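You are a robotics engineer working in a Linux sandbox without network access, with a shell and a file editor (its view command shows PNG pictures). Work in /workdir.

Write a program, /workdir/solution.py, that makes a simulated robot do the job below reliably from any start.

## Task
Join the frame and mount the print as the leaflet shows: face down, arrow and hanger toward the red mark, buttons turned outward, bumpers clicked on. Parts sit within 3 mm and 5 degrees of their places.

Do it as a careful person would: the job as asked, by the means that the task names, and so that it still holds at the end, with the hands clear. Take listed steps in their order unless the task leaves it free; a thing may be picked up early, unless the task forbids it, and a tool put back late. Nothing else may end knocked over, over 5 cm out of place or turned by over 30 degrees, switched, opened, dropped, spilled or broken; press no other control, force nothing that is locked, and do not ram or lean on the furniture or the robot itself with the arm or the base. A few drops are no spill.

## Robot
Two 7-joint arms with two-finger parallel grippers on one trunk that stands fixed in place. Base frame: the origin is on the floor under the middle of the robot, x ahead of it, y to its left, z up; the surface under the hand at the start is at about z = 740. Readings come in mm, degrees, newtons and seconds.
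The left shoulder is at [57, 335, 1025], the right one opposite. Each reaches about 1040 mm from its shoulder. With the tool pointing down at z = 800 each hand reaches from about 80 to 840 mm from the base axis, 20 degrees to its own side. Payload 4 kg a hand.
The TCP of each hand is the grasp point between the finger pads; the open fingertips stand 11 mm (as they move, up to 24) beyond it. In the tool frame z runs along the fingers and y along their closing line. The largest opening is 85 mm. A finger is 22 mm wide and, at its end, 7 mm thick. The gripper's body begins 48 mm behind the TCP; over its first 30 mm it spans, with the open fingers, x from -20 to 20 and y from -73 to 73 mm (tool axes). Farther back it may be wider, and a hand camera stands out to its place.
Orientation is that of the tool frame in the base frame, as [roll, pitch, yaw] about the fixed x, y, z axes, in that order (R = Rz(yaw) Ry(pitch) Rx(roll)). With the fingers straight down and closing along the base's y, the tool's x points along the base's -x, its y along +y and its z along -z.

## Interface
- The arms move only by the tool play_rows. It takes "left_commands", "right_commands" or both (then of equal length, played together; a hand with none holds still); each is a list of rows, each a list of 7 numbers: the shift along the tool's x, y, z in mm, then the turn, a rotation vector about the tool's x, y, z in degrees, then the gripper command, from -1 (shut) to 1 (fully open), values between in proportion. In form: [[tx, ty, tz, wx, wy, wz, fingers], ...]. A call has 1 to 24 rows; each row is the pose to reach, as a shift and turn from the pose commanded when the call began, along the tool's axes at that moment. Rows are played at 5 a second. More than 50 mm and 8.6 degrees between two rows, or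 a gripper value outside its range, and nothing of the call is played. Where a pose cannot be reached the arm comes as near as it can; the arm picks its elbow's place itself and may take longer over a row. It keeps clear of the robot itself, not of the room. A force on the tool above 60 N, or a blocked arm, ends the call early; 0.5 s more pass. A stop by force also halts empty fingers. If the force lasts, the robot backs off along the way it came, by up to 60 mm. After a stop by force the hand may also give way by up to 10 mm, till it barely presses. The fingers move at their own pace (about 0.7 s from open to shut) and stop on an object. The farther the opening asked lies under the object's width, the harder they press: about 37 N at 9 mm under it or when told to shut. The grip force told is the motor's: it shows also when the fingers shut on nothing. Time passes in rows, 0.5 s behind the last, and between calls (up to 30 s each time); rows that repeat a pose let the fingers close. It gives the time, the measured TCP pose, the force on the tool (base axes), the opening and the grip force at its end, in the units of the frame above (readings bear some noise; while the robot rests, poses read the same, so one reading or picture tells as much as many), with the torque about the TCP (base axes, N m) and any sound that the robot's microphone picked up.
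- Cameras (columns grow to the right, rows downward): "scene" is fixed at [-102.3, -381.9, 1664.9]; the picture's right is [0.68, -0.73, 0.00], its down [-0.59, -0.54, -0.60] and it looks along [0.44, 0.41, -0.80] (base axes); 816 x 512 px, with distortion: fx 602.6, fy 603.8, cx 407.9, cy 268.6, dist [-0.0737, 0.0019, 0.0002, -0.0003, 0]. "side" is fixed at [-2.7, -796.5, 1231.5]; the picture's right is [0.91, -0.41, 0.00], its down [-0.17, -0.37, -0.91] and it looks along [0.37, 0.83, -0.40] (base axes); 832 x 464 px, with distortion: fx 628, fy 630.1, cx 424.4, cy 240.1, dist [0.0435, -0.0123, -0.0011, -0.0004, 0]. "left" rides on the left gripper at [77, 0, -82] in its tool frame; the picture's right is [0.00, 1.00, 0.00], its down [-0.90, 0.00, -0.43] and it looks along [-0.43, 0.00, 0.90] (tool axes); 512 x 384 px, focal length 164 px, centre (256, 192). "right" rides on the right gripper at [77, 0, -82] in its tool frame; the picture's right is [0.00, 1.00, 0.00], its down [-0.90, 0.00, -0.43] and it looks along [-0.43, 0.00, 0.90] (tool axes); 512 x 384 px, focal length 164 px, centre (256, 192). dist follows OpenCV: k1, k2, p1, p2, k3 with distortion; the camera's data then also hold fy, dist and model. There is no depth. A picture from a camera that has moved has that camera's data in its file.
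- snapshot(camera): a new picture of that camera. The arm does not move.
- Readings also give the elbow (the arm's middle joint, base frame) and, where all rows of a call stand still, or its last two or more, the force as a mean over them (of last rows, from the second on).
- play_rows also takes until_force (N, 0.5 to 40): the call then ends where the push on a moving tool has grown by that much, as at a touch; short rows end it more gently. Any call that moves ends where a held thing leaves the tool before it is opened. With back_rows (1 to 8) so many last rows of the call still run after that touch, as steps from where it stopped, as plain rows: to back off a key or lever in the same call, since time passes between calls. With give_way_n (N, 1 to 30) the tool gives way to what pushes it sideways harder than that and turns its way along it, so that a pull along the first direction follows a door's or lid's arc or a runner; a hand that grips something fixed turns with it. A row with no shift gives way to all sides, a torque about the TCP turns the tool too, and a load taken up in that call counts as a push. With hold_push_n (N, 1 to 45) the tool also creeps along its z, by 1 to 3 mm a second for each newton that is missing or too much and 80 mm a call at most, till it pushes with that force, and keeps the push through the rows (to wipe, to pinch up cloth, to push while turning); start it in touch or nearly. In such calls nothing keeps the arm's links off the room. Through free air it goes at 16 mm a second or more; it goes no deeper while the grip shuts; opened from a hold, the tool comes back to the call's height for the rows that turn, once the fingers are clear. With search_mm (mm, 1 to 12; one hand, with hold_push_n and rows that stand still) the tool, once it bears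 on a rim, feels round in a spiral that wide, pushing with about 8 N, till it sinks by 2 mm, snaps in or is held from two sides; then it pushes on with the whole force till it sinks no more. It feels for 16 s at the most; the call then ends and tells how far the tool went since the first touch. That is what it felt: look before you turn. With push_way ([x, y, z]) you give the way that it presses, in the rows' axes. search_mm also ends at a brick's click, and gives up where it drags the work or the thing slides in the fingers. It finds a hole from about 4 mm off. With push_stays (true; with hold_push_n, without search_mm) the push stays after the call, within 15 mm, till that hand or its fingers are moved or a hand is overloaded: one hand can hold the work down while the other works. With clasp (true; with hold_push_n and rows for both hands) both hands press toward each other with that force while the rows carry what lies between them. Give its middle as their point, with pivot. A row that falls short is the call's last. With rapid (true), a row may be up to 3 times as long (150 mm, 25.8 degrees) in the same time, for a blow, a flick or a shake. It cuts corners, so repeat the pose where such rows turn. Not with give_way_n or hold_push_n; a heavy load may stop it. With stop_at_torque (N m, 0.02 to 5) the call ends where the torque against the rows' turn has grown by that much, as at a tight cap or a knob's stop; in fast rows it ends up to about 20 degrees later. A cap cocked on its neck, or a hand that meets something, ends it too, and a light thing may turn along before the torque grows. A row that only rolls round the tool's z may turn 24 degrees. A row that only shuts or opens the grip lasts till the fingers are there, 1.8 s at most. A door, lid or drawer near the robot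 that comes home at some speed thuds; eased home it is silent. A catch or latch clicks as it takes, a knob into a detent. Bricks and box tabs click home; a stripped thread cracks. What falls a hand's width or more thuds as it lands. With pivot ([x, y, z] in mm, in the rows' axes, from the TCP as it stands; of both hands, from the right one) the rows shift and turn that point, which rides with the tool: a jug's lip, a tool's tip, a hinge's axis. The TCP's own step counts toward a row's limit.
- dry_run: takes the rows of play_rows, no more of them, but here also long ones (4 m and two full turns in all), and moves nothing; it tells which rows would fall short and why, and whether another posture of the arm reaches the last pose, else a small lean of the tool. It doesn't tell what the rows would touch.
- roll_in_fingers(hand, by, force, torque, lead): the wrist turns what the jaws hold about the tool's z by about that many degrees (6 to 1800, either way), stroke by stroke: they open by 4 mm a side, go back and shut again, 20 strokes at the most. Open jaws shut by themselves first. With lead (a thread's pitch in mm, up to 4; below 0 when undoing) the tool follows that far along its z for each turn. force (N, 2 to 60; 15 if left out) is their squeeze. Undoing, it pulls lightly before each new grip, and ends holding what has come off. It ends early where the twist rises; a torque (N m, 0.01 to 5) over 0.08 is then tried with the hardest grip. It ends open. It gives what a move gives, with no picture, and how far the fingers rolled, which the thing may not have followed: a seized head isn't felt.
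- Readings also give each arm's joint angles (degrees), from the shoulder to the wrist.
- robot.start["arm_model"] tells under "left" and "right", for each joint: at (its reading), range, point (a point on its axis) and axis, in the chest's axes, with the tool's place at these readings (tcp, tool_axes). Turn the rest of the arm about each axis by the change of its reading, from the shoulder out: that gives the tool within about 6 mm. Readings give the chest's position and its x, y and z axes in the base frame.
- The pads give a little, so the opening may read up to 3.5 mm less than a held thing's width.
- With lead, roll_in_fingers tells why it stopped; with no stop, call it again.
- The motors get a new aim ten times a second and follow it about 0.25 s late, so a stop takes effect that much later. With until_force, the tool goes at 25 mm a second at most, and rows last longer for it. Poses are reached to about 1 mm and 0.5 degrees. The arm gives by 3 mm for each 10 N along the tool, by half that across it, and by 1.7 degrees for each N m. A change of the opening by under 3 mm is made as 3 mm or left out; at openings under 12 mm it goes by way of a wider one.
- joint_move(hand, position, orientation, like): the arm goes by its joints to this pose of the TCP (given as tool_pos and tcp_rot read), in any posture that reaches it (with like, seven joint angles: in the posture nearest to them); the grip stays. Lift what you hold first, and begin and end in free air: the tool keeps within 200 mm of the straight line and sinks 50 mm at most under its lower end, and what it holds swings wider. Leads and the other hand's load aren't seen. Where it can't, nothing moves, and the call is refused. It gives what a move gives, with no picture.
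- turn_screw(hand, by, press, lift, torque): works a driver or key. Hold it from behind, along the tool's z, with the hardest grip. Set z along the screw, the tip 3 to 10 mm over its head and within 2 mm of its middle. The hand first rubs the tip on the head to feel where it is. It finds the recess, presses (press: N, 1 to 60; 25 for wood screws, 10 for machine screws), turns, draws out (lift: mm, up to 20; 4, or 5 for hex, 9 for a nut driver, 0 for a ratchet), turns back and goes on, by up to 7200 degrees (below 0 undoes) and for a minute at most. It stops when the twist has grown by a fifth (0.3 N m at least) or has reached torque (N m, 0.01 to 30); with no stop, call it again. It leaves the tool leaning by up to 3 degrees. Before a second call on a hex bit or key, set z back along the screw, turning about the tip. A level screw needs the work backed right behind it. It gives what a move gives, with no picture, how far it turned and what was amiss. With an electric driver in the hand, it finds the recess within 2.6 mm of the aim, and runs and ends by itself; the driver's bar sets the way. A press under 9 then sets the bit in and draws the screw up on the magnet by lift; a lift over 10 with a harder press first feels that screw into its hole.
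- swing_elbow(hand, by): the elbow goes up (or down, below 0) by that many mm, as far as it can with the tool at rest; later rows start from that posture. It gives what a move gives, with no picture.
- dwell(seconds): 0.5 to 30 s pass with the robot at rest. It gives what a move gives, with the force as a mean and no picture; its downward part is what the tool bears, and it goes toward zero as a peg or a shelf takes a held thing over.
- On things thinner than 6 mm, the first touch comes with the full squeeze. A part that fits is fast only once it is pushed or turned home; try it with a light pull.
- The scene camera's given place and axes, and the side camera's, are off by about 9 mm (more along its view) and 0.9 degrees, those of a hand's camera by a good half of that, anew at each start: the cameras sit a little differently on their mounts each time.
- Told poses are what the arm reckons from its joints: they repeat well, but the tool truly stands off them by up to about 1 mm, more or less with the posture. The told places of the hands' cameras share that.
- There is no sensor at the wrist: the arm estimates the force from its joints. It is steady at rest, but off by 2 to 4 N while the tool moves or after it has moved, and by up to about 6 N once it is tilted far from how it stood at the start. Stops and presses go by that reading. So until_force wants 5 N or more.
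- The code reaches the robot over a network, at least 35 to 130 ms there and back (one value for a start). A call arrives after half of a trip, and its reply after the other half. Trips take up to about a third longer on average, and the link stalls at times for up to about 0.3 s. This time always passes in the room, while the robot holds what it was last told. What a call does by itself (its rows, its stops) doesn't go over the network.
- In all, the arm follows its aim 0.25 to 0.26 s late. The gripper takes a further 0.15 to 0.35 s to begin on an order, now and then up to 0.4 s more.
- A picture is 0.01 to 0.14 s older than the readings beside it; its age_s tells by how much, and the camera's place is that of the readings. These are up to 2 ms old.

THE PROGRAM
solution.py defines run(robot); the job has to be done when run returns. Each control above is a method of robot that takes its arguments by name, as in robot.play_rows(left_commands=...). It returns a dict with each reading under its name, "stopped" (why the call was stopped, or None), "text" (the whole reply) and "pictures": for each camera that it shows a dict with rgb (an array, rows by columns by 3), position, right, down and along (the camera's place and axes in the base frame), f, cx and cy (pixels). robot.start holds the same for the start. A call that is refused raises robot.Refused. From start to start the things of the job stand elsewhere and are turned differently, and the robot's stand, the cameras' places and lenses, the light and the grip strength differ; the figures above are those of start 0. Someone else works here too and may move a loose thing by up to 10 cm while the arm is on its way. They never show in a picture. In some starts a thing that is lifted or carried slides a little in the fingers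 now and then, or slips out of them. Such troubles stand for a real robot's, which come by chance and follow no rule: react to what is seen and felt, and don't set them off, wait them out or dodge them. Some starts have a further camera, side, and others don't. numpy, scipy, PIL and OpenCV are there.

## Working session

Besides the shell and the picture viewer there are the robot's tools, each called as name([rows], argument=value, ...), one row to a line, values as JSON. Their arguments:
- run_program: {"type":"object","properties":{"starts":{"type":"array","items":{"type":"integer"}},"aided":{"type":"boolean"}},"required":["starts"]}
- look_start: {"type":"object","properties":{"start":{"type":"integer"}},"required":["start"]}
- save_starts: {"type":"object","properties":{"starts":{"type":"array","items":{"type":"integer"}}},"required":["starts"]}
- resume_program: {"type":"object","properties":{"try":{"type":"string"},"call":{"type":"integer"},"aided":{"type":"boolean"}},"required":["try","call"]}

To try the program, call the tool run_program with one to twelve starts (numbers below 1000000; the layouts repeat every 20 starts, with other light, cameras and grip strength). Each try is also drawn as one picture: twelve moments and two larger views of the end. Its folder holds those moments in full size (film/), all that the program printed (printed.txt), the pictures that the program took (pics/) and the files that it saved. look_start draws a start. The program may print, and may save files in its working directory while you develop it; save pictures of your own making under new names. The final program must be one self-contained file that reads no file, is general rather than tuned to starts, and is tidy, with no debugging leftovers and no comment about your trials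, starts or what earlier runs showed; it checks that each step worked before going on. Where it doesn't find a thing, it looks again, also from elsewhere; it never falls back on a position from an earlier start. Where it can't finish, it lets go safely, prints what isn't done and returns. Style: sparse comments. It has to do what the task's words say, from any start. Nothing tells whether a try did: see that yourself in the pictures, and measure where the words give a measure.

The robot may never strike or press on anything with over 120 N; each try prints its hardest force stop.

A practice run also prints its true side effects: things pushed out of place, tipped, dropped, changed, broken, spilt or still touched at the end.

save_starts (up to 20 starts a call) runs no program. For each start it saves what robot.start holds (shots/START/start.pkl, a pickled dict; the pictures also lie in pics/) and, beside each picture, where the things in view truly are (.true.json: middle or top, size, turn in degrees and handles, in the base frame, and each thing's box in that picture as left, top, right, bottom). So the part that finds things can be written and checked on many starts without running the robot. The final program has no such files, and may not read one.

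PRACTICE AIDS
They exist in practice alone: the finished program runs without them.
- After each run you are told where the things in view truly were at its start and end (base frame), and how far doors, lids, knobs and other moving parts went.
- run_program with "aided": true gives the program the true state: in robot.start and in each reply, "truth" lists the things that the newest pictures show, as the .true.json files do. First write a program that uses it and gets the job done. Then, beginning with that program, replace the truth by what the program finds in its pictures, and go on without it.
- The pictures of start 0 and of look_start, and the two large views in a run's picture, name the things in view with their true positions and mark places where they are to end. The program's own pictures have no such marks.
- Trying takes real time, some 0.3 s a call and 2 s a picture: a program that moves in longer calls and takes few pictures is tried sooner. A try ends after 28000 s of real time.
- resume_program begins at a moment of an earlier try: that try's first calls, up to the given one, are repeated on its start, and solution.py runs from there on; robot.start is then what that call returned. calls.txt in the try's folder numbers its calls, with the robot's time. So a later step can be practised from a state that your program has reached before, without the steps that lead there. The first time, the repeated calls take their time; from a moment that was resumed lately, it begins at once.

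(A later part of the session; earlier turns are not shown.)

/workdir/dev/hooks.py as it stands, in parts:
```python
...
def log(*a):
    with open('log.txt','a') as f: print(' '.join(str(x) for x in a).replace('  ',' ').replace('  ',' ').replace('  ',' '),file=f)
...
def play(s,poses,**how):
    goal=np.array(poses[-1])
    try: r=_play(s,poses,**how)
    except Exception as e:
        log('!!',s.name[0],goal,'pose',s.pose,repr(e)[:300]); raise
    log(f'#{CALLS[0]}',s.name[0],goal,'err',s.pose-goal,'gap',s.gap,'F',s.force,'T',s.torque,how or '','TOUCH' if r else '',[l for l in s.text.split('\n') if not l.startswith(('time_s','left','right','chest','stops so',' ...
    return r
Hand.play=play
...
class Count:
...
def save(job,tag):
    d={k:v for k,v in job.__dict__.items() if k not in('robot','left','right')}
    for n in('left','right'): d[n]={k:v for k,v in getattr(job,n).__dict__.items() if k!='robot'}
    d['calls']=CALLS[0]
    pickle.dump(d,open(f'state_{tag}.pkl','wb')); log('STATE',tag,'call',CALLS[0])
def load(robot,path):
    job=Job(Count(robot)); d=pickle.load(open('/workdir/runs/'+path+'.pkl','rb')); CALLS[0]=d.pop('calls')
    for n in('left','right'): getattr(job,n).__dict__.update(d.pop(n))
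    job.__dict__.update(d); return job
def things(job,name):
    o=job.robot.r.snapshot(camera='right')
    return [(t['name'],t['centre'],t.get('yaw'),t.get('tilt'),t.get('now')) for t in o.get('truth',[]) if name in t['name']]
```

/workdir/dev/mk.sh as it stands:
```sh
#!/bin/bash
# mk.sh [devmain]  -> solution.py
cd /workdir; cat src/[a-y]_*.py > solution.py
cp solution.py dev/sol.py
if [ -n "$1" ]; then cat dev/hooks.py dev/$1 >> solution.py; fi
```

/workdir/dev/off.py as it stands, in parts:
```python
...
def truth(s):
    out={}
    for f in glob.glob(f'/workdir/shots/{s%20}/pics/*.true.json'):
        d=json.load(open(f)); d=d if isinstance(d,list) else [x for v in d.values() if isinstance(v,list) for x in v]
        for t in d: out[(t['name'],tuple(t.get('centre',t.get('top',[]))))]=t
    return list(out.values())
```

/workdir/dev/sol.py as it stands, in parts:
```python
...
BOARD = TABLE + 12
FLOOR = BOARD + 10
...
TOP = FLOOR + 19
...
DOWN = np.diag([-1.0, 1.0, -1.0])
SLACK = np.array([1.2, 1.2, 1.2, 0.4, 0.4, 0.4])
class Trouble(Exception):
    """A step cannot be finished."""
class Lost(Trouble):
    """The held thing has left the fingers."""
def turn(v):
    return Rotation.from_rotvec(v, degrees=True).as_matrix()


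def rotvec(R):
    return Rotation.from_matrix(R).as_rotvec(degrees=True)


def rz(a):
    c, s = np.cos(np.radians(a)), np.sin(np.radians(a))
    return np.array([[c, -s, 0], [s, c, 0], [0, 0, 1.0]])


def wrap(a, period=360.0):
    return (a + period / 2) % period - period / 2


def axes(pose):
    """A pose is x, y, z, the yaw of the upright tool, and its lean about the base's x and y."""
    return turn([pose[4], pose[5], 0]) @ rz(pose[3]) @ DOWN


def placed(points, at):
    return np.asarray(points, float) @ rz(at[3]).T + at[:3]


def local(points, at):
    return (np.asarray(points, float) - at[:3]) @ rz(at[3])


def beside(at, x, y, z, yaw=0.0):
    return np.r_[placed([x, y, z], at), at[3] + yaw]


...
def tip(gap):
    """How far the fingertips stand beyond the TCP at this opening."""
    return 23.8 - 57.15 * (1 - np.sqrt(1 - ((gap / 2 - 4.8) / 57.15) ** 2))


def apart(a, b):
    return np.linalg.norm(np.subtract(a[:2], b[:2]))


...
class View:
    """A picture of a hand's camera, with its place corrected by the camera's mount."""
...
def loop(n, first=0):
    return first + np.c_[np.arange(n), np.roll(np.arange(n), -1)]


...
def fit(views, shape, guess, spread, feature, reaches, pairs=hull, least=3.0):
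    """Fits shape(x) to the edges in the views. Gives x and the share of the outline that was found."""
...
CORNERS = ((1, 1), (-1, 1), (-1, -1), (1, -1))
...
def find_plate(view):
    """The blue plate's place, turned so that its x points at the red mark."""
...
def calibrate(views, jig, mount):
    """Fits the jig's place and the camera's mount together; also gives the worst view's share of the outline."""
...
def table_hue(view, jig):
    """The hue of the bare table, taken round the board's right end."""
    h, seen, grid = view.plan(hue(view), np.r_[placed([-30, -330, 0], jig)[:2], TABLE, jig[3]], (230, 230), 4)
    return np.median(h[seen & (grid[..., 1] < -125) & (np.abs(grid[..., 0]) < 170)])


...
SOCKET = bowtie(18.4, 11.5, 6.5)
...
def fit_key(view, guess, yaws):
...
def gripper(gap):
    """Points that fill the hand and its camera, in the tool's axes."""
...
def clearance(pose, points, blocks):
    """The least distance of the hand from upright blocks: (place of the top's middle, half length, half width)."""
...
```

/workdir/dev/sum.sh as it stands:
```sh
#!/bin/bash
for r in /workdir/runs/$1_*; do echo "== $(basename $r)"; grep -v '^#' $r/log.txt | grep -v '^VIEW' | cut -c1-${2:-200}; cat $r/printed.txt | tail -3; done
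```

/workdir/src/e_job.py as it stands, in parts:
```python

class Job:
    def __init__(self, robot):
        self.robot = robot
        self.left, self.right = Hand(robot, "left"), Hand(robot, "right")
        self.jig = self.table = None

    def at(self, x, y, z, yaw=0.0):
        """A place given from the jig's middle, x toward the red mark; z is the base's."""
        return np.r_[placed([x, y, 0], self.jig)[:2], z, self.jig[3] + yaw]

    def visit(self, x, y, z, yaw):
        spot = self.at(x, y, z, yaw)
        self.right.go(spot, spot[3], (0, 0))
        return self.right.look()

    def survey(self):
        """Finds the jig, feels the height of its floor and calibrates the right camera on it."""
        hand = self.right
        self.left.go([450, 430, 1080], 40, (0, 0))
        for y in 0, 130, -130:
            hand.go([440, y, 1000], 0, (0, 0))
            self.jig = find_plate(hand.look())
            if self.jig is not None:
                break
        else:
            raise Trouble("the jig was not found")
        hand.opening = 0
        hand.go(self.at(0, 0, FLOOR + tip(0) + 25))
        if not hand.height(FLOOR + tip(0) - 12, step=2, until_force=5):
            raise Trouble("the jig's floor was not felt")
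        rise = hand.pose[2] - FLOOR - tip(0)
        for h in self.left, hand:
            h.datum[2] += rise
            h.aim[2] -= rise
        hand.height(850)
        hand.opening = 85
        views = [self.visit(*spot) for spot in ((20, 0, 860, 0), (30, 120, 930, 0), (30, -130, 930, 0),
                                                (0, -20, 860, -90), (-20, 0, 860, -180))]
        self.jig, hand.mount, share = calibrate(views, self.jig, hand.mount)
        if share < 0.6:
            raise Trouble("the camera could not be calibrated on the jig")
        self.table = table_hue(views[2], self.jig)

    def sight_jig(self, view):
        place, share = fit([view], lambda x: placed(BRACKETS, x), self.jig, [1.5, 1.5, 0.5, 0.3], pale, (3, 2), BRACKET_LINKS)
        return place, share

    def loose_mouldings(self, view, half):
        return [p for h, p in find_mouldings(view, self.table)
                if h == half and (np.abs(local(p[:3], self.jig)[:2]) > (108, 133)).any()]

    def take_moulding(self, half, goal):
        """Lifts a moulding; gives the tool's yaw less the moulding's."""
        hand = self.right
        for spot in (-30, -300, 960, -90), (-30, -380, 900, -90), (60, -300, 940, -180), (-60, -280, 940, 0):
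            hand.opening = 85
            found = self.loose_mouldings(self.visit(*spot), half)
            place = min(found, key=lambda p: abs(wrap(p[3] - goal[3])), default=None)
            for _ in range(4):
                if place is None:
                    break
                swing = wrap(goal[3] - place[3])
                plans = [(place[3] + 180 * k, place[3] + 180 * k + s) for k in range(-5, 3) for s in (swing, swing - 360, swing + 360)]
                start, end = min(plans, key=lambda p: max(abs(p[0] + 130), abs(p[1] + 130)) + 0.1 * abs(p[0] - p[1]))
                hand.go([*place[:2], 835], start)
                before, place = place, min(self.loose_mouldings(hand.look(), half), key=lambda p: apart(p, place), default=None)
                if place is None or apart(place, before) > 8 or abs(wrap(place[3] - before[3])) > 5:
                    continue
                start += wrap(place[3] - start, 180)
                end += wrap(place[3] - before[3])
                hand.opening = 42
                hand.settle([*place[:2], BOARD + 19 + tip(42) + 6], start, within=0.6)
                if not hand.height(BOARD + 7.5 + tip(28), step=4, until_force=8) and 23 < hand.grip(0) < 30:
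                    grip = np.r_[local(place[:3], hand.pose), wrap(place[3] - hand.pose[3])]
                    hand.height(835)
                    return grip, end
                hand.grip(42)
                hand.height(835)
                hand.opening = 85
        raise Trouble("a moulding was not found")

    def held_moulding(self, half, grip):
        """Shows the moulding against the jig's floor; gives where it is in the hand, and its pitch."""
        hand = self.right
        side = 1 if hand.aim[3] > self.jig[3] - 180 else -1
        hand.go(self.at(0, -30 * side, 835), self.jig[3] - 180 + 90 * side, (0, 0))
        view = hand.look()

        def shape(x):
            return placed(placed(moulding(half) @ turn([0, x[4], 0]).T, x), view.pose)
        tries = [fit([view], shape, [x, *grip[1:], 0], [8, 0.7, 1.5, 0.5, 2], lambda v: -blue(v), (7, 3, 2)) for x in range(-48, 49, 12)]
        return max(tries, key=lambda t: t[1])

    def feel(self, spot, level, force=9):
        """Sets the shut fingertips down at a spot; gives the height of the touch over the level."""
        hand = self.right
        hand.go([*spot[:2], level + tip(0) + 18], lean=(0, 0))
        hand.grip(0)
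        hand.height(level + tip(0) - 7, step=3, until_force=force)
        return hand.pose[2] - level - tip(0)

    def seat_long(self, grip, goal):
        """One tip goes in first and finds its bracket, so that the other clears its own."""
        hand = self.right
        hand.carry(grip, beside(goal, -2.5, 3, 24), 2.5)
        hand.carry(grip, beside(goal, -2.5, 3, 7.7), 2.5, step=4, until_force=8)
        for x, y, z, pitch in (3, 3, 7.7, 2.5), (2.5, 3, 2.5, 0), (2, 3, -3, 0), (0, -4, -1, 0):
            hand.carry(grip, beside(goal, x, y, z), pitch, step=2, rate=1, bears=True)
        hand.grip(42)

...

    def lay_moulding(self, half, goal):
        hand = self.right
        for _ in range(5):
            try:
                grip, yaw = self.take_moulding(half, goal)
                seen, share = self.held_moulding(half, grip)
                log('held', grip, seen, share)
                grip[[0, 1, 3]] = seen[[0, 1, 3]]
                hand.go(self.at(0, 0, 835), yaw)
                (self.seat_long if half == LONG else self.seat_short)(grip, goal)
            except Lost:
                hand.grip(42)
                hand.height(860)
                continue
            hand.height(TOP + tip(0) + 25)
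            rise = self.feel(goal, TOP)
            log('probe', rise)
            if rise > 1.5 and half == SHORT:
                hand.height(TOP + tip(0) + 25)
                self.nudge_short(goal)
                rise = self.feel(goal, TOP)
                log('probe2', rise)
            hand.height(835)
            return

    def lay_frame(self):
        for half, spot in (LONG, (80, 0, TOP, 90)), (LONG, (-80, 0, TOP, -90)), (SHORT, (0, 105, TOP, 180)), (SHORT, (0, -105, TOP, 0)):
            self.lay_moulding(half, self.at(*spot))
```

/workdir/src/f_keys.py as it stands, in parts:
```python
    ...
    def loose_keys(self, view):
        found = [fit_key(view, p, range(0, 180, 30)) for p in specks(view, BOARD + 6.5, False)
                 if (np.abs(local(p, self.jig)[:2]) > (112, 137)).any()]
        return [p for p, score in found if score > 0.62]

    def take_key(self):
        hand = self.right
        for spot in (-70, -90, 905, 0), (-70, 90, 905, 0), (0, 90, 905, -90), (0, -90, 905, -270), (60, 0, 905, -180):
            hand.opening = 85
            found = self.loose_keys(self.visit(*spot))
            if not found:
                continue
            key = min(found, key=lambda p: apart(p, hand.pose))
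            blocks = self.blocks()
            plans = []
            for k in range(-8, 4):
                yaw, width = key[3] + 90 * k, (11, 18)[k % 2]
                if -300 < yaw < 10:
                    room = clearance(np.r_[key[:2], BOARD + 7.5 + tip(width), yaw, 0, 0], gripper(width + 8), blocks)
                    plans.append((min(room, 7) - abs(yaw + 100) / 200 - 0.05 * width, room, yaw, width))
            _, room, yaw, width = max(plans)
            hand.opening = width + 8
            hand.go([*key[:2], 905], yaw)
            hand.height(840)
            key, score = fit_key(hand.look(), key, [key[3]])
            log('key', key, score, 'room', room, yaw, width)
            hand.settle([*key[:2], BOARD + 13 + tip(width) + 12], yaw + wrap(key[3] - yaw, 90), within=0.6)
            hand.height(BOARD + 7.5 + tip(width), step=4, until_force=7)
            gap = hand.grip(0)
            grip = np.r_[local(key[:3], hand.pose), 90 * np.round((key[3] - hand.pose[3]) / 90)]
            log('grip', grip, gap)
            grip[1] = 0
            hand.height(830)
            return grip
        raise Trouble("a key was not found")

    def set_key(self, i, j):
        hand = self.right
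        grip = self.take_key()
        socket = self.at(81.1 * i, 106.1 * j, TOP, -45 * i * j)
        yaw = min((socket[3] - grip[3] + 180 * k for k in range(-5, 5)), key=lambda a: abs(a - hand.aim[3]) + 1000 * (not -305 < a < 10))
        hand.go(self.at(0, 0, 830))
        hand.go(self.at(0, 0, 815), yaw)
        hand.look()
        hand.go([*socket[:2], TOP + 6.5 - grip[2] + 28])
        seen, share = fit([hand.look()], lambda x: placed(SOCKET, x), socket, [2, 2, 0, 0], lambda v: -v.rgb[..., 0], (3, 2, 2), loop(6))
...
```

```bash
cd /workdir && cat runs/017*/log.txt | grep -v '^left' | cut -c1-400
```

```text
before [('butterfly key', [267.0, 301.0, 758.0], 160.0), ('butterfly key', [286.0, 214.0, 758.0], 17.0), ('butterfly key', [283.0, 163.0, 758.0], -140.0), ('butterfly key', [499.0, 257.0, 787.0], 135.0), ('acrylic sheet', [252.0, 445.0, 817.0], -90.0), ('joining jig', [417.0, 150.0, 761.0], -90.0)]
after dwell [('butterfly key', [267.0, 301.0, 758.0], 160.0), ('butterfly key', [286.0, 214.0, 758.0], 17.0), ('butterfly key', [283.0, 163.0, 758.0], -140.0), ('butterfly key', [499.0, 257.0, 787.0], 135.0), ('acrylic sheet', [252.0, 445.0, 817.0], -90.0), ('joining jig', [417.0, 150.0, 761.0], -90.0)]
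time_s: 230.2
right_tool_pos: [502.6, 255.0, 805.5]
right_tcp_rot: [179.1, 0.9, 134.7]
right_wrist_force: [-1.7, 0.7, 1.8]
right_mean force: [-3.98, 0.38, 6.97]
right_torque: [-0.05, -0.26, 0.0]
right_finger_gap: 11.2
right_gripper_force: 36.3
right_joint angles: [53.3, 82.3, 4.3, 1.3, -3.3, 95.6, 81.7]
right_elbow: [313.9, 1.2, 1081.0]
right hand out of reach, approached as far as the arm can: row 3 (row 3: joint 4 at its end (1 is at the shoulder); short by 0.0 mm and 0.0 degrees)
right joints allow a turn about the tool's z of: [250.0, -90.0]
the right tool went since the first touch: [3.3, -3.4, -6.8]
chest position: [-0.0, -0.1, 1024.5]
chest axes: [[1.0, 0.0, 0.0], [0.0, 1.0, 0.0], [0.0, 0.0, 1.0]]
stopped in row 3 (right hand): it sank and bears again, or is held from two sides; the commanded pose is now the measured one
after search [('butterfly key', [271.0, 301.0, 758.0], 160.0), ('butterfly key', [289.0, 214.0, 758.0], 17.0), ('butterfly key', [286.0, 163.0, 758.0], -141.0), ('butterfly key', [502.0, 255.0, 781.0], 134.0), ('acrylic sheet', [259.0, 445.0, 817.0], -90.0), ('joining jig', [421.0, 149.0, 761.0], -90.0)]
```

```bash
cd /workdir/dev && python3 -c "
from off import *
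st=pickle.load(open('../shots/0/start.pkl','rb'))
for n in 'right','left':
  m=st['arm_model'][n]; print(n,{k:v for k,v in m.items() if k!='joints'} if isinstance(m,dict) else m)
  if 'joints' in m:
    for j in m['joints']: print(j)
o=[]
for s in range(20):
    T=truth(s); ac=[t for t in T if 'acrylic' in t['name']][0]['centre']; o.append((s,ac[0]+165,ac[1]-295))
print(o)
print([k for k in st])
for s in range(4): print(pickle.load(open(f'../shots/{s}/start.pkl','rb'))['chest position'])
"
```

```text
right {'at': [-14.58, 16.78, -49.02, 87.06, 12.71, 81.84, 144.92], 'range': [[-175.0, 175.0], [-126.0, 126.0], [-175.0, 175.0], [2.0, 145.0], [-175.0, 175.0], [-117.0, 117.0], [-175.0, 175.0]], 'point': [[60.0, -330.0, -128.4], [58.6, -335.2, 0.0], [115.8, -356.7, 201.4], [171.2, -366.7, 404.2], [336.8, -243.1, 376.5], [422.6, -182.8, 361.6], [422.8, -182.4, 194.2]], 'axis': [[0.0, 0.0, 1.0], [0.2517, 0.9678, 0.0], [-0.2793, 0.0727, -0.9574], [-0.5345, 0.8166, 0.2179], [-0.8109, -0.5681, 0.14], [-0.5738, 0.819, 0.0001], [-0.0016, -0.0013, 1.0]], 'slides': [False, False, False, False, False, False, False], 'tcp': [423.0, -182.3, 52.1], 'tool_axes': [[-1.0, 0.0012, -0.0016], [0.0012, 1.0, 0.0013], [0.0016, 0.0013, -1.0]]}
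left {'at': [-28.89, 24.88, -58.21, 83.66, 21.14, 83.1, 150.6], 'range': [[-175.0, 175.0], [-126.0, 126.0], [-175.0, 175.0], [2.0, 145.0], [-175.0, 175.0], [-117.0, 117.0], [-175.0, 175.0]], 'point': [[60.0, 330.0, -128.4], [57.4, 334.7, 0.0], [131.8, 383.0, 190.9], [206.6, 420.5, 384.0], [384.2, 313.5, 361.2], [475.7, 261.7, 348.5], [475.6, 261.6, 181.0]], 'axis': [[0.0, 0.0, -1.0], [-0.4831, 0.8755, 0.0], [0.3684, 0.2033, 0.9072], [0.4207, 0.8338, -0.3576], [0.8647, -0.4878, -0.1201], [0.4914, 0.871, 0.0004], [0.0001, 0.0003, -1.0]], 'slides': [False, False, False, False, False, False, False], 'tcp': [475.6, 261.6, 39.0], 'tool_axes': [[-1.0, 0.0006, -0.0001], [0.0006, 1.0, 0.0003], [0.0001, 0.0003, -1.0]]}
[(0, 417.0, 50.0), (1, 467.0, 50.0), (2, 417.0, 50.0), (3, 417.0, 150.0), (4, 417.0, 150.0), (5, 467.0, 0.0), (6, 467.0, -50.0), (7, 467.0, 0.0), (8, 467.0, 150.0), (9, 417.0, 50.0), (10, 467.0, 150.0), (11, 417.0, 50.0), (12, 467.0, 100.0), (13, 467.0, 50.0), (14, 467.0, 0.0), (15, 417.0, 100.0), (16, 467.0, 50.0), (17, 467.0, 50.0), (18, 467.0, 0.0), (19, 467.0, 50.0)]
['stopped', 'text', 'time_s', 'left_tool_pos', 'left_tcp_rot', 'left_wrist_force', 'left_torque', 'left_finger_gap', 'left_gripper_force', 'left_joint angles', 'left_elbow', 'right_tool_pos', 'right_tcp_rot', 'right_wrist_force', 'right_torque', 'right_finger_gap', 'right_gripper_force', 'right_joint angles', 'right_elbow', 'chest position', 'chest axes', 'pictures', 'arm_model']
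[0.1, -0.1, 1024.9]
[-0.1, -0.1, 1024.6]
[-0.1, 0.1, 1024.8]
[0.2, 0.1, 1024.9]
```

```bash
cd /workdir && cat > src/b_hand.py <<'EOF'


class Hand:
    """One arm. want is the pose last asked for, aim the commanded pose as far as it is known, pose the measured one."""

    def __init__(self, robot, name):
        self.robot, self.name, self.side = robot, name, 1 if name == "left" else -1
        model = robot.start["arm_model"][name]
        joints = np.array(model["point"])
        self.shoulder = robot.start["chest position"] + joints[1]
        self.wrist = np.linalg.norm(model["tcp"] - joints[5])
        self.reach = np.linalg.norm(joints[3] - joints[1]) + np.linalg.norm(joints[5] - joints[3]) - 30
        self.mount, self.datum, self.aim = np.zeros(6), np.zeros(3), np.zeros(6)
        self.read(robot.start)
        self.aim, self.want = self.pose.copy(), self.pose.copy()
        self.opening = min(self.gap, 85.0)

    def read(self, reply):
        R = Rotation.from_euler("xyz", reply[self.name + "_tcp_rot"], degrees=True).as_matrix()
        hinge = np.cross([0, 0, -1.0], R[:, 2])
        size = np.linalg.norm(hinge)
        lean = hinge / max(size, 1e-9) * np.degrees(np.arctan2(size, -R[2, 2]))
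        yaw = self.aim[3] + wrap(rotvec(turn(lean).T @ R @ DOWN)[2] - self.aim[3])
        self.pose = np.r_[reply[self.name + "_tool_pos"] - self.datum, yaw, lean[:2]]
        self.gap = reply[self.name + "_finger_gap"]
        self.force = np.array(reply[self.name + "_wrist_force"])

    def margin(self, point):
        """How far the upright tool at this point is from the ends of the arm's reach."""
        span = np.linalg.norm(point[:3] + [0, 0, self.wrist] - self.shoulder)
        return min(self.reach - span, span - 300)

    def nearest(self, point):
        point = np.array(point[:3], float)
        out = np.r_[(point - self.shoulder)[:2], 0] / apart(point, self.shoulder)
        return min((point + d * out for d in range(-300, 301, 5) if self.margin(point + d * out) >= 0),
                   key=lambda p: apart(p, point), default=point)

    def twist(self, yaw):
        """How far this yaw is from the middle of the wrist's range; 150 can be reached."""
        return abs(yaw - 135 * self.side)

    def yaws(self, yaw, period):
        """The equal yaws that the wrist can take, nearest to the present one first."""
        first = self.want[3] + wrap(yaw - self.want[3], period)
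        return sorted((a for a in first + period * np.arange(-6, 7) if self.twist(a) <= 150), key=lambda a: abs(a - self.want[3]))

    def rows(self, poses):
        R, grip = axes(self.aim), float(np.clip(2 * self.opening / 85 - 1, -1, 1))
        return [[*map(float, R.T @ (q[:3] - self.aim[:3])), *map(float, rotvec(R.T @ axes(q))), grip] for q in poses]

    def play(self, poses, bears=False, **how):
        """Goes through the poses; tells whether a touch that was asked for ended it."""
        while len(poses):
            part, poses = np.array(poses[:20]), poses[20:]
            reply = self.robot.play_rows(**{self.name + "_commands": self.rows(part)}, **how)
            free = not bears and not how and np.abs(part[-1] - self.aim).max() > 12
            self.aim = part[-1].copy()
            self.read(reply)
            why, off = reply["stopped"] or "", self.pose - self.aim
            if free and not why:
                self.aim += off - 0.7 * np.clip(off, -SLACK, SLACK)
                why = "out of reach" if np.abs(off).max() > 10 else ""
            if why or "hold_push_n" in how:
                self.aim = self.pose.copy()
                self.want[:3] = self.pose[:3]
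            if "left the tool" in why:
                raise Lost(f"a part slipped out of the {self.name} hand")
            if "as was asked" in why or why and "search_mm" in how:
                return True
            if why:
                raise Trouble(f"the {self.name} hand did not get where it was sent: {why}")
        return False

    def go(self, to=None, yaw=None, lean=None, step=40, rate=8, hold=0, **how):
        if to is not None:
            self.want[:3] = to[:3]
        if yaw is not None:
            self.want[3] = yaw
        if lean is not None:
            self.want[4:] = lean
        way = self.want - self.aim
        n = max(1, int(np.ceil(max(np.linalg.norm(way[:3]) / step, (abs(way[3]) + np.linalg.norm(way[4:])) / rate))))
        return self.play([self.aim + way * min(k / n, 1) for k in range(1, n + hold + 1)], **how)

    def height(self, z, **how):
        return self.go([*self.want[:2], z], **how)

    def shift(self, by, **how):
        return self.go(self.want[:3] + by, **how)

    def carry(self, grip, place, pitch=0.0, **how):
        """Brings the held thing, which lies at grip from the upright tool, to a place."""
        yaw = self.want[3] + wrap(place[3] - grip[3] - self.want[3])
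        lean = pitch * rz(place[3])[:, 1]
        return self.go(place[:3] - turn(lean) @ rz(yaw) @ grip[:3], yaw, lean[:2], **how)

    def stay(self, rows=1, **how):
        return self.play([self.aim] * rows, bears=True, **how)

    def grip(self, opening):
        self.opening = opening
        self.stay()
        return self.gap

    def settle(self, to, yaw=None, within=0.6, tries=3):
        """Goes there and corrects the sideways error that the readings show."""
        self.go(to, yaw)
        for _ in range(tries):
            if apart(self.pose, to) <= within:
                break
            self.shift(np.r_[0.8 * (np.asarray(to[:2]) - self.pose[:2]), 0])

    def look(self):
        self.read(self.robot.dwell(seconds=0.5))
        return View(self.robot.snapshot(camera=self.name)["pictures"][self.name], self)
EOF
python3 - <<'EOF'
s=open('src/e_job.py').read()
a=s.index("    def loose_mouldings")
head='''

class Job:
    def __init__(self, robot):
        self.robot = robot
        self.left, self.right = Hand(robot, "left"), Hand(robot, "right")
        self.hand = self.right
        self.jig = None

    def at(self, x, y, z, yaw=0.0):
        """A place given from the jig's middle, x toward the red mark; z is the base's."""
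        return np.r_[placed([x, y, 0], self.jig)[:2], z, self.jig[3] + yaw]

    def park(self, hand):
        if hand.want[2] < 940:
            hand.go(hand.nearest([*hand.want[:2], 940]), lean=(0, 0))
        hand.go([420, 430 * hand.side, 1070], 90 * hand.side, (0, 0))

    def use(self, hand):
        if hand is not self.hand:
            self.park(self.hand)
            self.hand = hand
        return hand

    def reaching(self, *places):
        """The hand to use for these places: the present one if it will do."""
        return max((self.left, self.right), key=lambda h: min(min(h.margin(p) for p in places), 0) + 1e-3 * (h is self.hand))

    def visit(self, x, y, z, yaw):
        """Looks from a place over the board, or from as near to it as the arm comes."""
        hand, spot = self.hand, self.at(x, y, z, yaw)
        over, yaw = hand.nearest(spot), min(spot[3] + 360 * np.arange(-1, 2), key=hand.twist)
        if hand.want[2] > 1000 and z < 940:
            hand.go(hand.nearest([*over[:2], 940]), yaw, (0, 0))
        hand.go(over, yaw, (0, 0))
        return hand.look()

    def survey(self):
        """Finds the jig; with each hand, feels the height of its floor and calibrates the camera on it."""
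        self.park(self.left)
        for y in 0, 130, -130:
            self.right.go(self.right.nearest([440, y, 1000]), 0, (0, 0))
            self.jig = find_plate(self.right.look())
            if self.jig is not None:
                break
        else:
            raise Trouble("the jig was not found")
        for hand in self.right, self.left:
            self.use(hand)
            s = hand.side
            hand.opening = 85
            views = [self.visit(*spot) for spot in ((30, 130 * s, 930, 0), (30, -120 * s, 930, 0), (20, 0, 860, 0),
                                                    (0, 20 * s, 860, 90 * s), (-20, 0, 860, 180 * s))]
            jig, hand.mount, share = calibrate(views, self.jig, hand.mount)
            if share < 0.6:
                raise Trouble(f"the {hand.name} camera could not be calibrated on the jig")
            hand.table = table_hue(views[0 if s < 0 else 1], jig)
            if hand is self.right:
                self.jig = jig
            offset = np.r_[jig[:2] - self.jig[:2], self.feel(self.at(0, 0, 0), FLOOR, 6)]
            hand.datum += offset
            hand.aim[:3] -= offset
            hand.mount[:3] -= offset[2] * views[2].told[1][2] * -1
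            hand.height(850)
            log(hand.name, jig, hand.mount, share, offset, hand.table)

'''
s=head+s[a:]
s=s.replace("hand = self.right\n        side = 1 if hand.aim[3] > self.jig[3] - 180 else -1\n        hand.go(self.at(0, -30 * side, 835), self.jig[3] - 180 + 90 * side, (0, 0))",
"hand = self.hand\n        yaw = hand.yaws(self.jig[3] + 90, 180)[0]\n        hand.go(placed([30, 0, 0], np.r_[self.jig[:2], 835, yaw]), yaw, (0, 0))")
a=s.index("    def loose_mouldings")
s=s[:a]+s[a:].replace("hand = self.right","hand = self.hand").replace("self.table","self.hand.table").replace("hand.aim[3]","hand.want[3]").replace(", within=0.6","")
s=s.replace("for k in range(-5, 3) for s in","for k in range(-4, 5) for s in").replace("max(abs(p[0] + 130), abs(p[1] + 130))","max(map(hand.twist, p))")
s=s.replace("(-30, -300, 960, -90), (-30, -380, 900, -90), (60, -300, 940, -180), (-60, -280, 940, 0)","(-30, -300, 960, 90 * hand.side), (-30, -380, 900, 90 * hand.side), (60, -300, 940, 180), (-60, -280, 940, 0)")
s=s.replace("""            place = min(found, key=lambda p: abs(wrap(p[3] - goal[3])), default=None)""","""            place = max(found, key=lambda p: min(hand.margin(p), 40) - abs(wrap(p[3] - goal[3])) / 20, default=None)""")
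s=s.replace("""    def lay_moulding(self, half, goal):
        hand = self.hand
""","""    def lay_moulding(self, half, goal):
        hand = self.use(self.right if self.right.margin(goal) > 0 else self.left)
""")
s=s.replace("            hand.mount[:3] -= offset[2] * views[2].told[1][2] * -1\n","            hand.mount[:3] += offset[2] * views[2].told[1][2]\n")
open('src/e_job.py','w').write(s)
s=open('dev/hooks.py').read()
s=s.replace(",'T',s.torque,how or '','TOUCH' if r else '',[l for l in s.text.split('\\n') if not l.startswith(('time_s','left','right','chest','stops so','stopped in row'))] or '')",",'T',np.array(s.robot.last[s.name+'_torque']),how or '','TOUCH' if r else '',[l[:110] for l in s.robot.last['text'].split('\\n') if not l.startswith(('time_s','left_','right_','chest','stops so')) and 'as was asked' not in l and 'joints allow' not in l] or '','q',np.array(s.robot.last[s.name+'_joint angles']).round().astype(int)[[3,5,6]])")
s=s.replace("if k not in('robot','left','right')}","if k not in('robot','left','right','hand')}; d['hand']=job.hand.name").replace("job.__dict__.update(d); return job","job.__dict__.update(d); job.hand=getattr(job,d['hand']); return job")
s=s.replace("o=job.robot.r.snapshot(camera='right')","o=job.robot.snapshot(camera=job.hand.name)")
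open('dev/hooks.py','w').write(s)
EOF
grep -n "def things" -A3 dev/hooks.py; grep -n "hand.table\|twist" src/e_job.py
```

```text
37:def things(job,name):
38-    o=job.robot.snapshot(camera=job.hand.name)
39-    return [(t['name'],t['centre'],t.get('yaw'),t.get('tilt'),t.get('now')) for t in o.get('truth',[]) if name in t['name']]
32:        over, yaw = hand.nearest(spot), min(spot[3] + 360 * np.arange(-1, 2), key=hand.twist)
57:            hand.table = table_hue(views[0 if s < 0 else 1], jig)
65:            log(hand.name, jig, hand.mount, share, offset, hand.table)
68:        return [p for h, p in find_mouldings(view, self.hand.table)
83:                start, end = min(plans, key=lambda p: max(map(hand.twist, p)) + 0.1 * abs(p[0] - p[1]))
```

```bash
cd /workdir && python3 - <<'EOF'
s=open('src/b_hand.py').read()
s=s.replace('''def carry(self, grip, place, pitch=0.0, **how):
        """Brings the held thing, which lies at grip from the upright tool, to a place."""''','''def carry(self, grip, place, tilt=(0, 0), **how):
        """Brings the held thing, which lies at grip from the upright tool, to a place; tilt is about the place's x and y."""''')
s=s.replace("lean = pitch * rz(place[3])[:, 1]","lean = rz(place[3])[:, :2] @ tilt")
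open('src/b_hand.py','w').write(s)
s=open('src/e_job.py').read()
s=s.replace("24), 2.5)","24), (0, 2.5))").replace("7.7), 2.5, step","7.7), (0, 2.5), step").replace("beside(goal, x, y, z), pitch,","beside(goal, x, y, z), (0, pitch),")
a=s.index("        for hand in self.right, self.left:"); b=s.index("    def loose_mouldings")
s=s[:a]+'''        for hand in self.right, self.left:
            self.use(hand)
            s = hand.side
            hand.go(self.at(0, 0, 940), self.jig[3] + 90 * s)
            rise = self.feel(self.jig, FLOOR, 6)
            if not -6 < rise < 15:
                raise Trouble("the jig's floor was not felt")
            hand.rebase([0, 0, rise])
            hand.height(860)
            hand.opening = 85
            views = [self.visit(*spot) for spot in ((0, 20 * s, 860, 90 * s), (-20, 0, 860, 180), (20, 0, 860, 0),
                                                    (30, -120 * s, 930, 0), (30, 120 * s, 930, 0))]
            jig, hand.mount, share = calibrate(views, self.jig, hand.mount)
            if share < 0.6:
                raise Trouble(f"the {hand.name} camera could not be calibrated on the jig")
            hand.table = table_hue(views[4 if s < 0 else 3], jig)
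            if hand is self.right:
                self.jig = jig
            hand.rebase([*(jig - self.jig)[:2], 0])
            log(hand.name, jig, hand.mount, share, hand.datum, hand.table)

'''+s[b:]
open('src/e_job.py','w').write(s)
s=open('src/b_hand.py').read()
s=s.replace('''    def margin(''','''    def rebase(self, by):
        self.datum += by
        for pose in self.want, self.aim, self.pose:
            pose[:3] -= by

    def margin(''')
open('src/b_hand.py','w').write(s)
s=open('src/f_keys.py').read()
a=s.index("    def take_key")
s=s[:a]+'''    def take_key(self):
        hand = self.hand
        for spot in (-70, -90, 905, 0), (-70, 90, 905, 0), (0, 90, 905, 270), (0, -90, 905, 90), (60, 0, 905, 180):
            hand.opening = 85
            found = [p for p in self.loose_keys(self.visit(*spot)) if hand.margin(p + [0, 0, 25, 0]) > 0]
            if not found:
                continue
            key = min(found, key=lambda p: apart(p, hand.pose))
            blocks = self.blocks()
            plans = []
            for yaw in hand.yaws(key[3], 90):
                width = 11 if abs(wrap(yaw - key[3], 180)) < 45 else 18
                room = clearance(np.r_[key[:2], BOARD + 7.5 + tip(width), yaw, 0, 0], gripper(width + 8), blocks)
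                plans.append((min(room, 7) - hand.twist(yaw) / 200 - 0.05 * width, room, yaw, width))
            _, room, yaw, width = max(plans)
            hand.opening = width + 8
            hand.go([*key[:2], 905], yaw)
            hand.height(840)
            key, score = fit_key(hand.look(), key, [key[3]])
            log('key', key, score, 'room', room, yaw, width)
            hand.settle([*key[:2], BOARD + 13 + tip(width) + 12], yaw + wrap(key[3] - yaw, 90))
            hand.height(BOARD + 7.5 + tip(width), step=4, until_force=7)
            gap = hand.grip(0)
            grip = np.r_[local([*key[:2], BOARD], hand.pose), 90 * np.round((key[3] - hand.pose[3]) / 90)]
            log('grip', grip, gap)
            grip[1] = 0
            hand.height(830)
            return grip
        raise Trouble("a key was not found")

    def set_key(self, i, j, method):
        socket = self.at(81.1 * i, 106.1 * j, TOP, -45 * i * j)
        hand = self.use(self.reaching(socket + [0, 0, 50, 0]))
        grip = self.take_key()
        yaw = hand.yaws(socket[3] - grip[3], 180)[0]
        socket[3] = yaw + grip[3]
        hand.go(self.at(0, 0, 830))
        hand.go(self.at(0, 0, 815), yaw)
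        hand.look()
        hand.carry(grip, beside(socket, 0, 0, 28))
        seen, share = fit([hand.look()], lambda x: placed(SOCKET, x), socket, [2, 2, 0, 0], lambda v: -v.rgb[..., 0], (3, 2, 2), loop(6))
        log('socket', seen - socket, share)
        def where(tag):
            log(tag, local(hand.pose[:3] + turn([*hand.pose[4:], 0]) @ rz(hand.pose[3]) @ grip[:3], seen), hand.force)
        if method == 'search':
            hand.carry(grip, beside(seen, 0, 0, 3)); hand.settle(hand.want.copy(), within=.35)
            hand.shift([0, 0, -9], step=2, until_force=6); where('touch')
            if hand.pose[2] + grip[2] > TOP - 2:
                hand.stay(2, hold_push_n=10, search_mm=2); where('search')
        else:
            c = np.array([0.6, 0.8])
            def put(along, z, tilt, **how):
                return hand.carry(grip, beside(seen, *(along * c), z), (-tilt * c[1], tilt * c[0]), **how)
            put(-2.2, 4, 10); where('over')
            put(-2.2, -1.2, 10, step=2, bears=True); where('dip')
            put(2.2, -1.2, 10, step=1.5, bears=True); where('slide')
            put(2.2, -2.5, 0, rate=2, bears=True); where('upright')
            put(0.5, -8, 0, step=2, bears=True); where('in')
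        hand.grip(hand.gap + 10)
        hand.go([*seen[:2], TOP + tip(0) + 25], lean=(0, 0))
        log('stands', self.feel(seen, TOP, 6))
        hand.stay(8, hold_push_n=40)
        log('pressed', hand.pose[2] - TOP - tip(0), hand.force)
        hand.height(830)
        log([t[1:3] for t in things(self, 'key')], things(self, 'jig'))
'''
open('src/f_keys.py','w').write(s)
EOF
cat > dev/k1.py <<'EOF'
def run(robot):
    job=Job(Count(robot)); job.survey(); save(job,'survey')
    job.lay_frame(); save(job,'mould')
    for c,m in zip(CORNERS,('tilt','search','tilt','search')): job.set_key(*c,m)
    job.hand.opening=85; job.visit(0,0,880,-90)
    save(job,'keys')
EOF
bash dev/mk.sh k1.py
```

```text
(no output)
```

run_program(starts=[8,6], aided=true)

```text
start 8: the program crashed; ended at 277 s after 193 calls; force stops 0; side effects: none; picture: runs/018_start8/film.png
truly, at the start (base frame, mm): long moulding middle [565.0, -150.0, 761.0], turned -90.0 degrees; long moulding middle [405.0, -150.0, 761.0], turned -90.0 degrees; short moulding middle [486.0, -156.0, 761.0], turned 77.0 degrees; short moulding middle [314.0, -216.0, 761.0], turned 105.0 degrees; butterfly key middle [323.0, 254.0, 758.0], turned 88.0 degrees; butterfly key middle [375.0, 308.0, 758.0], turned -27.0 degrees; butterfly key middle [335.0, 56.0, 758.0], turned -3.0 degrees; butterfly key middle [309.0, 210.0, 758.0], turned -162.0 degrees; acrylic sheet middle [302.0, 445.0, 817.0], turned -90.0 degrees; large window mount middle [388.0, 445.0, 817.0], turned -90.0 degrees; river print middle [473.0, 445.0, 817.0], turned 90.0 degrees; buttoned back middle [557.0, 445.0, 817.0], turned -90.0 degrees; wall bumper middle [343.0, -9.0, 757.0], turned 177.0 degrees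; wall bumper middle [328.0, 88.0, 757.0], turned -87.0 degrees; upper right frame button middle [554.0, 403.0, 871.0], turned to -0.0 degrees (shut 90.0, open 0.0); right frame button middle [555.0, 366.0, 815.0], turned to 0.0 degrees (shut 90.0, open 0.0)
truly, at the end (base frame, mm): long moulding middle [390.0, 150.0, 771.0], turned -90.0 degrees; long moulding middle [545.0, 150.0, 771.0], turned 90.0 degrees; short moulding middle [467.0, 49.0, 771.0], turned 0.0 degrees; short moulding middle [467.0, 252.0, 771.0], turned -180.0 degrees; butterfly key middle [323.0, 254.0, 758.0], turned 88.0 degrees; butterfly key middle [375.0, 308.0, 758.0], turned -27.0 degrees; butterfly key middle [548.0, 257.0, 775.0], turned -44.0 degrees; butterfly key middle [309.0, 210.0, 758.0], turned -162.0 degrees; acrylic sheet middle [302.0, 445.0, 817.0], turned -90.0 degrees; large window mount middle [388.0, 445.0, 817.0], turned -90.0 degrees; river print middle [473.0, 445.0, 817.0], turned 90.0 degrees; buttoned back middle [557.0, 445.0, 817.0], turned -90.0 degrees; wall bumper middle [343.0, -9.0, 757.0], turned 177.0 degrees; wall bumper middle [328.0, 88.0, 757.0], turned -87.0 degrees; joining jig middle [467.0, 150.0, 761.0], turned -90.0 degrees; joining board middle [437.0, 150.0, 755.0], turned -90.0 degrees
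truly, parts that move: upper right frame button turns from 90 (shut) to 0 (open) degrees: -0 at the start, -0 to -0 on the way, -0 at the end; right frame button turns from 90 (shut) to 0 (open) degrees: 0 at the start, 0 to 0 on the way, 0 at the end; upper left frame button turns from 90 (shut) to 0 (open) degrees: -0 at the start, -0 to -0 on the way, -0 at the end
Traceback (most recent call last):
  File "solution.py", line 851, in run
    for c,m in zip(CORNERS,('tilt','search','tilt','search')): job.set_key(*c,m)
                                                               ~~~~~~~~~~~^^^^^^
  File "solution.py", line 807, in set_key
    hand.height(830)
    ~~~~~~~~~~~^^^^^
  File "solution.py", line 166, in height
    return self.go([*self.want[:2], z], **how)
           ~~~~~~~^^^^^^^^^^^^^^^^^^^^^^^^^^^^
  File "solution.py", line 163, in go
    return self.play([self.aim + way * min(k / n, 1) for k in range(1, n + hold + 1)], **how)
           ~~~~~~~~~^^^^^^^^^^^^^^^^^^^^^^^^^^^^^^^^^^^^^^^^^^^^^^^^^^^^^^^^^^^^^^^^^^^^^^^^^
  File "solution.py", line 817, in play
    try: r=_play(s,poses,**how)
           ~~~~~^^^^^^^^^^^^^^^
  File "solution.py", line 151, in play
    raise Trouble(f"the {self.name} hand did not get where it was sent: {why}")
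<run_path>.Trouble: the left hand did not get where it was sent: out of reach

start 6: the program crashed; ended at 8 s after 5 calls; force stops 0; side effects: none; picture: runs/018_start6/film.png
truly, at the start (base frame, mm): long moulding middle [565.0, -350.0, 761.0], turned -90.0 degrees; long moulding middle [405.0, -350.0, 761.0], turned -90.0 degrees; short moulding middle [487.0, -448.0, 761.0], turned 89.0 degrees; short moulding middle [281.0, -281.0, 761.0], turned 102.0 degrees; butterfly key middle [310.0, 96.0, 758.0], turned -23.0 degrees; butterfly key middle [324.0, 26.0, 758.0], turned -63.0 degrees; butterfly key middle [333.0, -62.0, 758.0], turned 3.0 degrees; butterfly key middle [589.0, -207.0, 758.0], turned -127.0 degrees; acrylic sheet middle [302.0, 245.0, 817.0], turned -90.0 degrees; large window mount middle [388.0, 245.0, 817.0], turned -90.0 degrees; river print middle [473.0, 245.0, 817.0], turned 90.0 degrees; buttoned back middle [557.0, 245.0, 817.0], turned -90.0 degrees; wall bumper middle [339.0, -117.0, 757.0], turned 174.0 degrees; wall bumper middle [302.0, -8.0, 757.0], turned 0.0 degrees; joining jig middle [467.0, -50.0, 761.0], turned -90.0 degrees; joining board middle [437.0, -50.0, 755.0], turned -90.0 degrees
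truly, at the end (base frame, mm): long moulding middle [565.0, -350.0, 761.0], turned -90.0 degrees; long moulding middle [405.0, -350.0, 761.0], turned -90.0 degrees; short moulding middle [487.0, -448.0, 761.0], turned 89.0 degrees; short moulding middle [281.0, -281.0, 761.0], turned 102.0 degrees; butterfly key middle [310.0, 96.0, 758.0], turned -23.0 degrees; butterfly key middle [324.0, 26.0, 758.0], turned -63.0 degrees; butterfly key middle [333.0, -62.0, 758.0], turned 3.0 degrees; butterfly key middle [589.0, -207.0, 758.0], turned -127.0 degrees; acrylic sheet middle [302.0, 245.0, 817.0], turned -90.0 degrees; large window mount middle [388.0, 245.0, 817.0], turned -90.0 degrees; river print middle [473.0, 245.0, 817.0], turned 90.0 degrees; buttoned back middle [557.0, 245.0, 817.0], turned -90.0 degrees; wall bumper middle [339.0, -117.0, 757.0], turned 174.0 degrees; wall bumper middle [302.0, -8.0, 757.0], turned 0.0 degrees; joining jig middle [467.0, -50.0, 761.0], turned -90.0 degrees; joining board middle [437.0, -50.0, 755.0], turned -90.0 degrees
truly, parts that move: upper left frame button turns from 90 (shut) to 0 (open) degrees: -0 at the start, -0 to -0 on the way, -0 at the end; left frame button turns from 90 (shut) to 0 (open) degrees: 0 at the start, 0 to 0 on the way, 0 at the end
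Traceback (most recent call last):
  File "solution.py", line 849, in run
    job=Job(Count(robot)); job.survey(); save(job,'survey')
                           ~~~~~~~~~~^^
  File "solution.py", line 602, in survey
    hand.go(self.at(0, 0, 940), self.jig[3] + 90 * s)
    ~~~~~~~^^^^^^^^^^^^^^^^^^^^^^^^^^^^^^^^^^^^^^^^^^
  File "solution.py", line 163, in go
    return self.play([self.aim + way * min(k / n, 1) for k in range(1, n + hold + 1)], **how)
           ~~~~~~~~~^^^^^^^^^^^^^^^^^^^^^^^^^^^^^^^^^^^^^^^^^^^^^^^^^^^^^^^^^^^^^^^^^^^^^^^^^
  File "solution.py", line 817, in play
    try: r=_play(s,poses,**how)
           ~~~~~^^^^^^^^^^^^^^^
  File "solution.py", line 151, in play
    raise Trouble(f"the {self.name} hand did not get where it was sent: {why}")
<run_path>.Trouble: the right hand did not get where it was sent: out of reach
```

```bash
cd /workdir && dev/sum.sh 018 230
```

```text
== 018_start6
!! r [461.7 -48.91 940. -90. 0. 0. ] pose [441.1 -5.7 994. -7.9 0.07 -0.21] Trouble('the right hand did not get where it was sent: out of reach')
  File "solution.py", line 151, in play
    raise Trouble(f"the {self.name} hand did not get where it was sent: {why}")
<run_path>.Trouble: the right hand did not get where it was sent: out of reach
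== 018_start8
right [467.82 150.02 770. -0.04] [ 3.78 -2.53 -18.43 0.15 -0.46 0.04] 1.0 [0. 0. 0.3] 0.014429469
left [467.29 149.89 770. 0.11] [-0.96 -3.78 -3.1 -0.32 0.09 0.11] 0.9808429118773946 [-0.52 -0.14 0.3 ] 0.03753023
STATE survey call 48
held [ 0.04 -0.21 -11.8 0.03] [-1.79 -0.29 -8.75 -0.2 1.47] 0.9421965317919075
probe -0.10000000000002274
held [ 0.13 0.13 -12.2 -0. ] [ -1.88 0.3 -10.78 -0.17 0.99] 0.9476744186046512
probe -0.10000000000002274
held [ -0.58 0.75 -12. 0.37] [ -0.26 -0.14 -10.66 -0.03 -0.25] 0.9788732394366197
short down [0.3 1.25 3.8 ]
probe 0.10000000000002274
held [ 0.04 0.55 -11.7 179.89] [ -0.74 0.39 -9.28 180.04 -2.95] 1.0
short down [ 1.5 1.09 -0.1 ]
probe -0.10000000000002274
STATE mould call 159
key [335.45 56.35 758.5 -2.69] 0.8409207161125319 room 10.740099768850584 174.11508764109297 11
grip [ 0.06 0.39 -31.4 -180. ] 10.8
socket [-0.11 0.95 0. 0. ] 1.0
over [-0.71 -1.96 4.75] [ 0.5 1.1 -0.7]
dip [-1.12 -1.51 -0. ] [-0.6 -0.8 3.7]
slide [ 0.18 -0.14 -1.08] [-4.2 -0.8 2.6]
upright [ 0.57 0.02 -2.8 ] [-4.4 -1. 1. ]
in [ 0.39 0.33 -7.3 ] [-1.3 -0.9 1. ]
stands 1.1000000000000227
pressed 0.39999999999997726 [-12.8 1.7 41.4]
!! l [549.72 257.04 830. 134.96 0. 0. ] pose [549.32 257.64 808.7 134.9 0.07 0.35] Trouble('the left hand did not get where it was sent: out of reach')
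  File "solution.py", line 151, in play
    raise Trouble(f"the {self.name} hand did not get where it was sent: {why}")
<run_path>.Trouble: the left hand did not get where it was sent: out of reach
```

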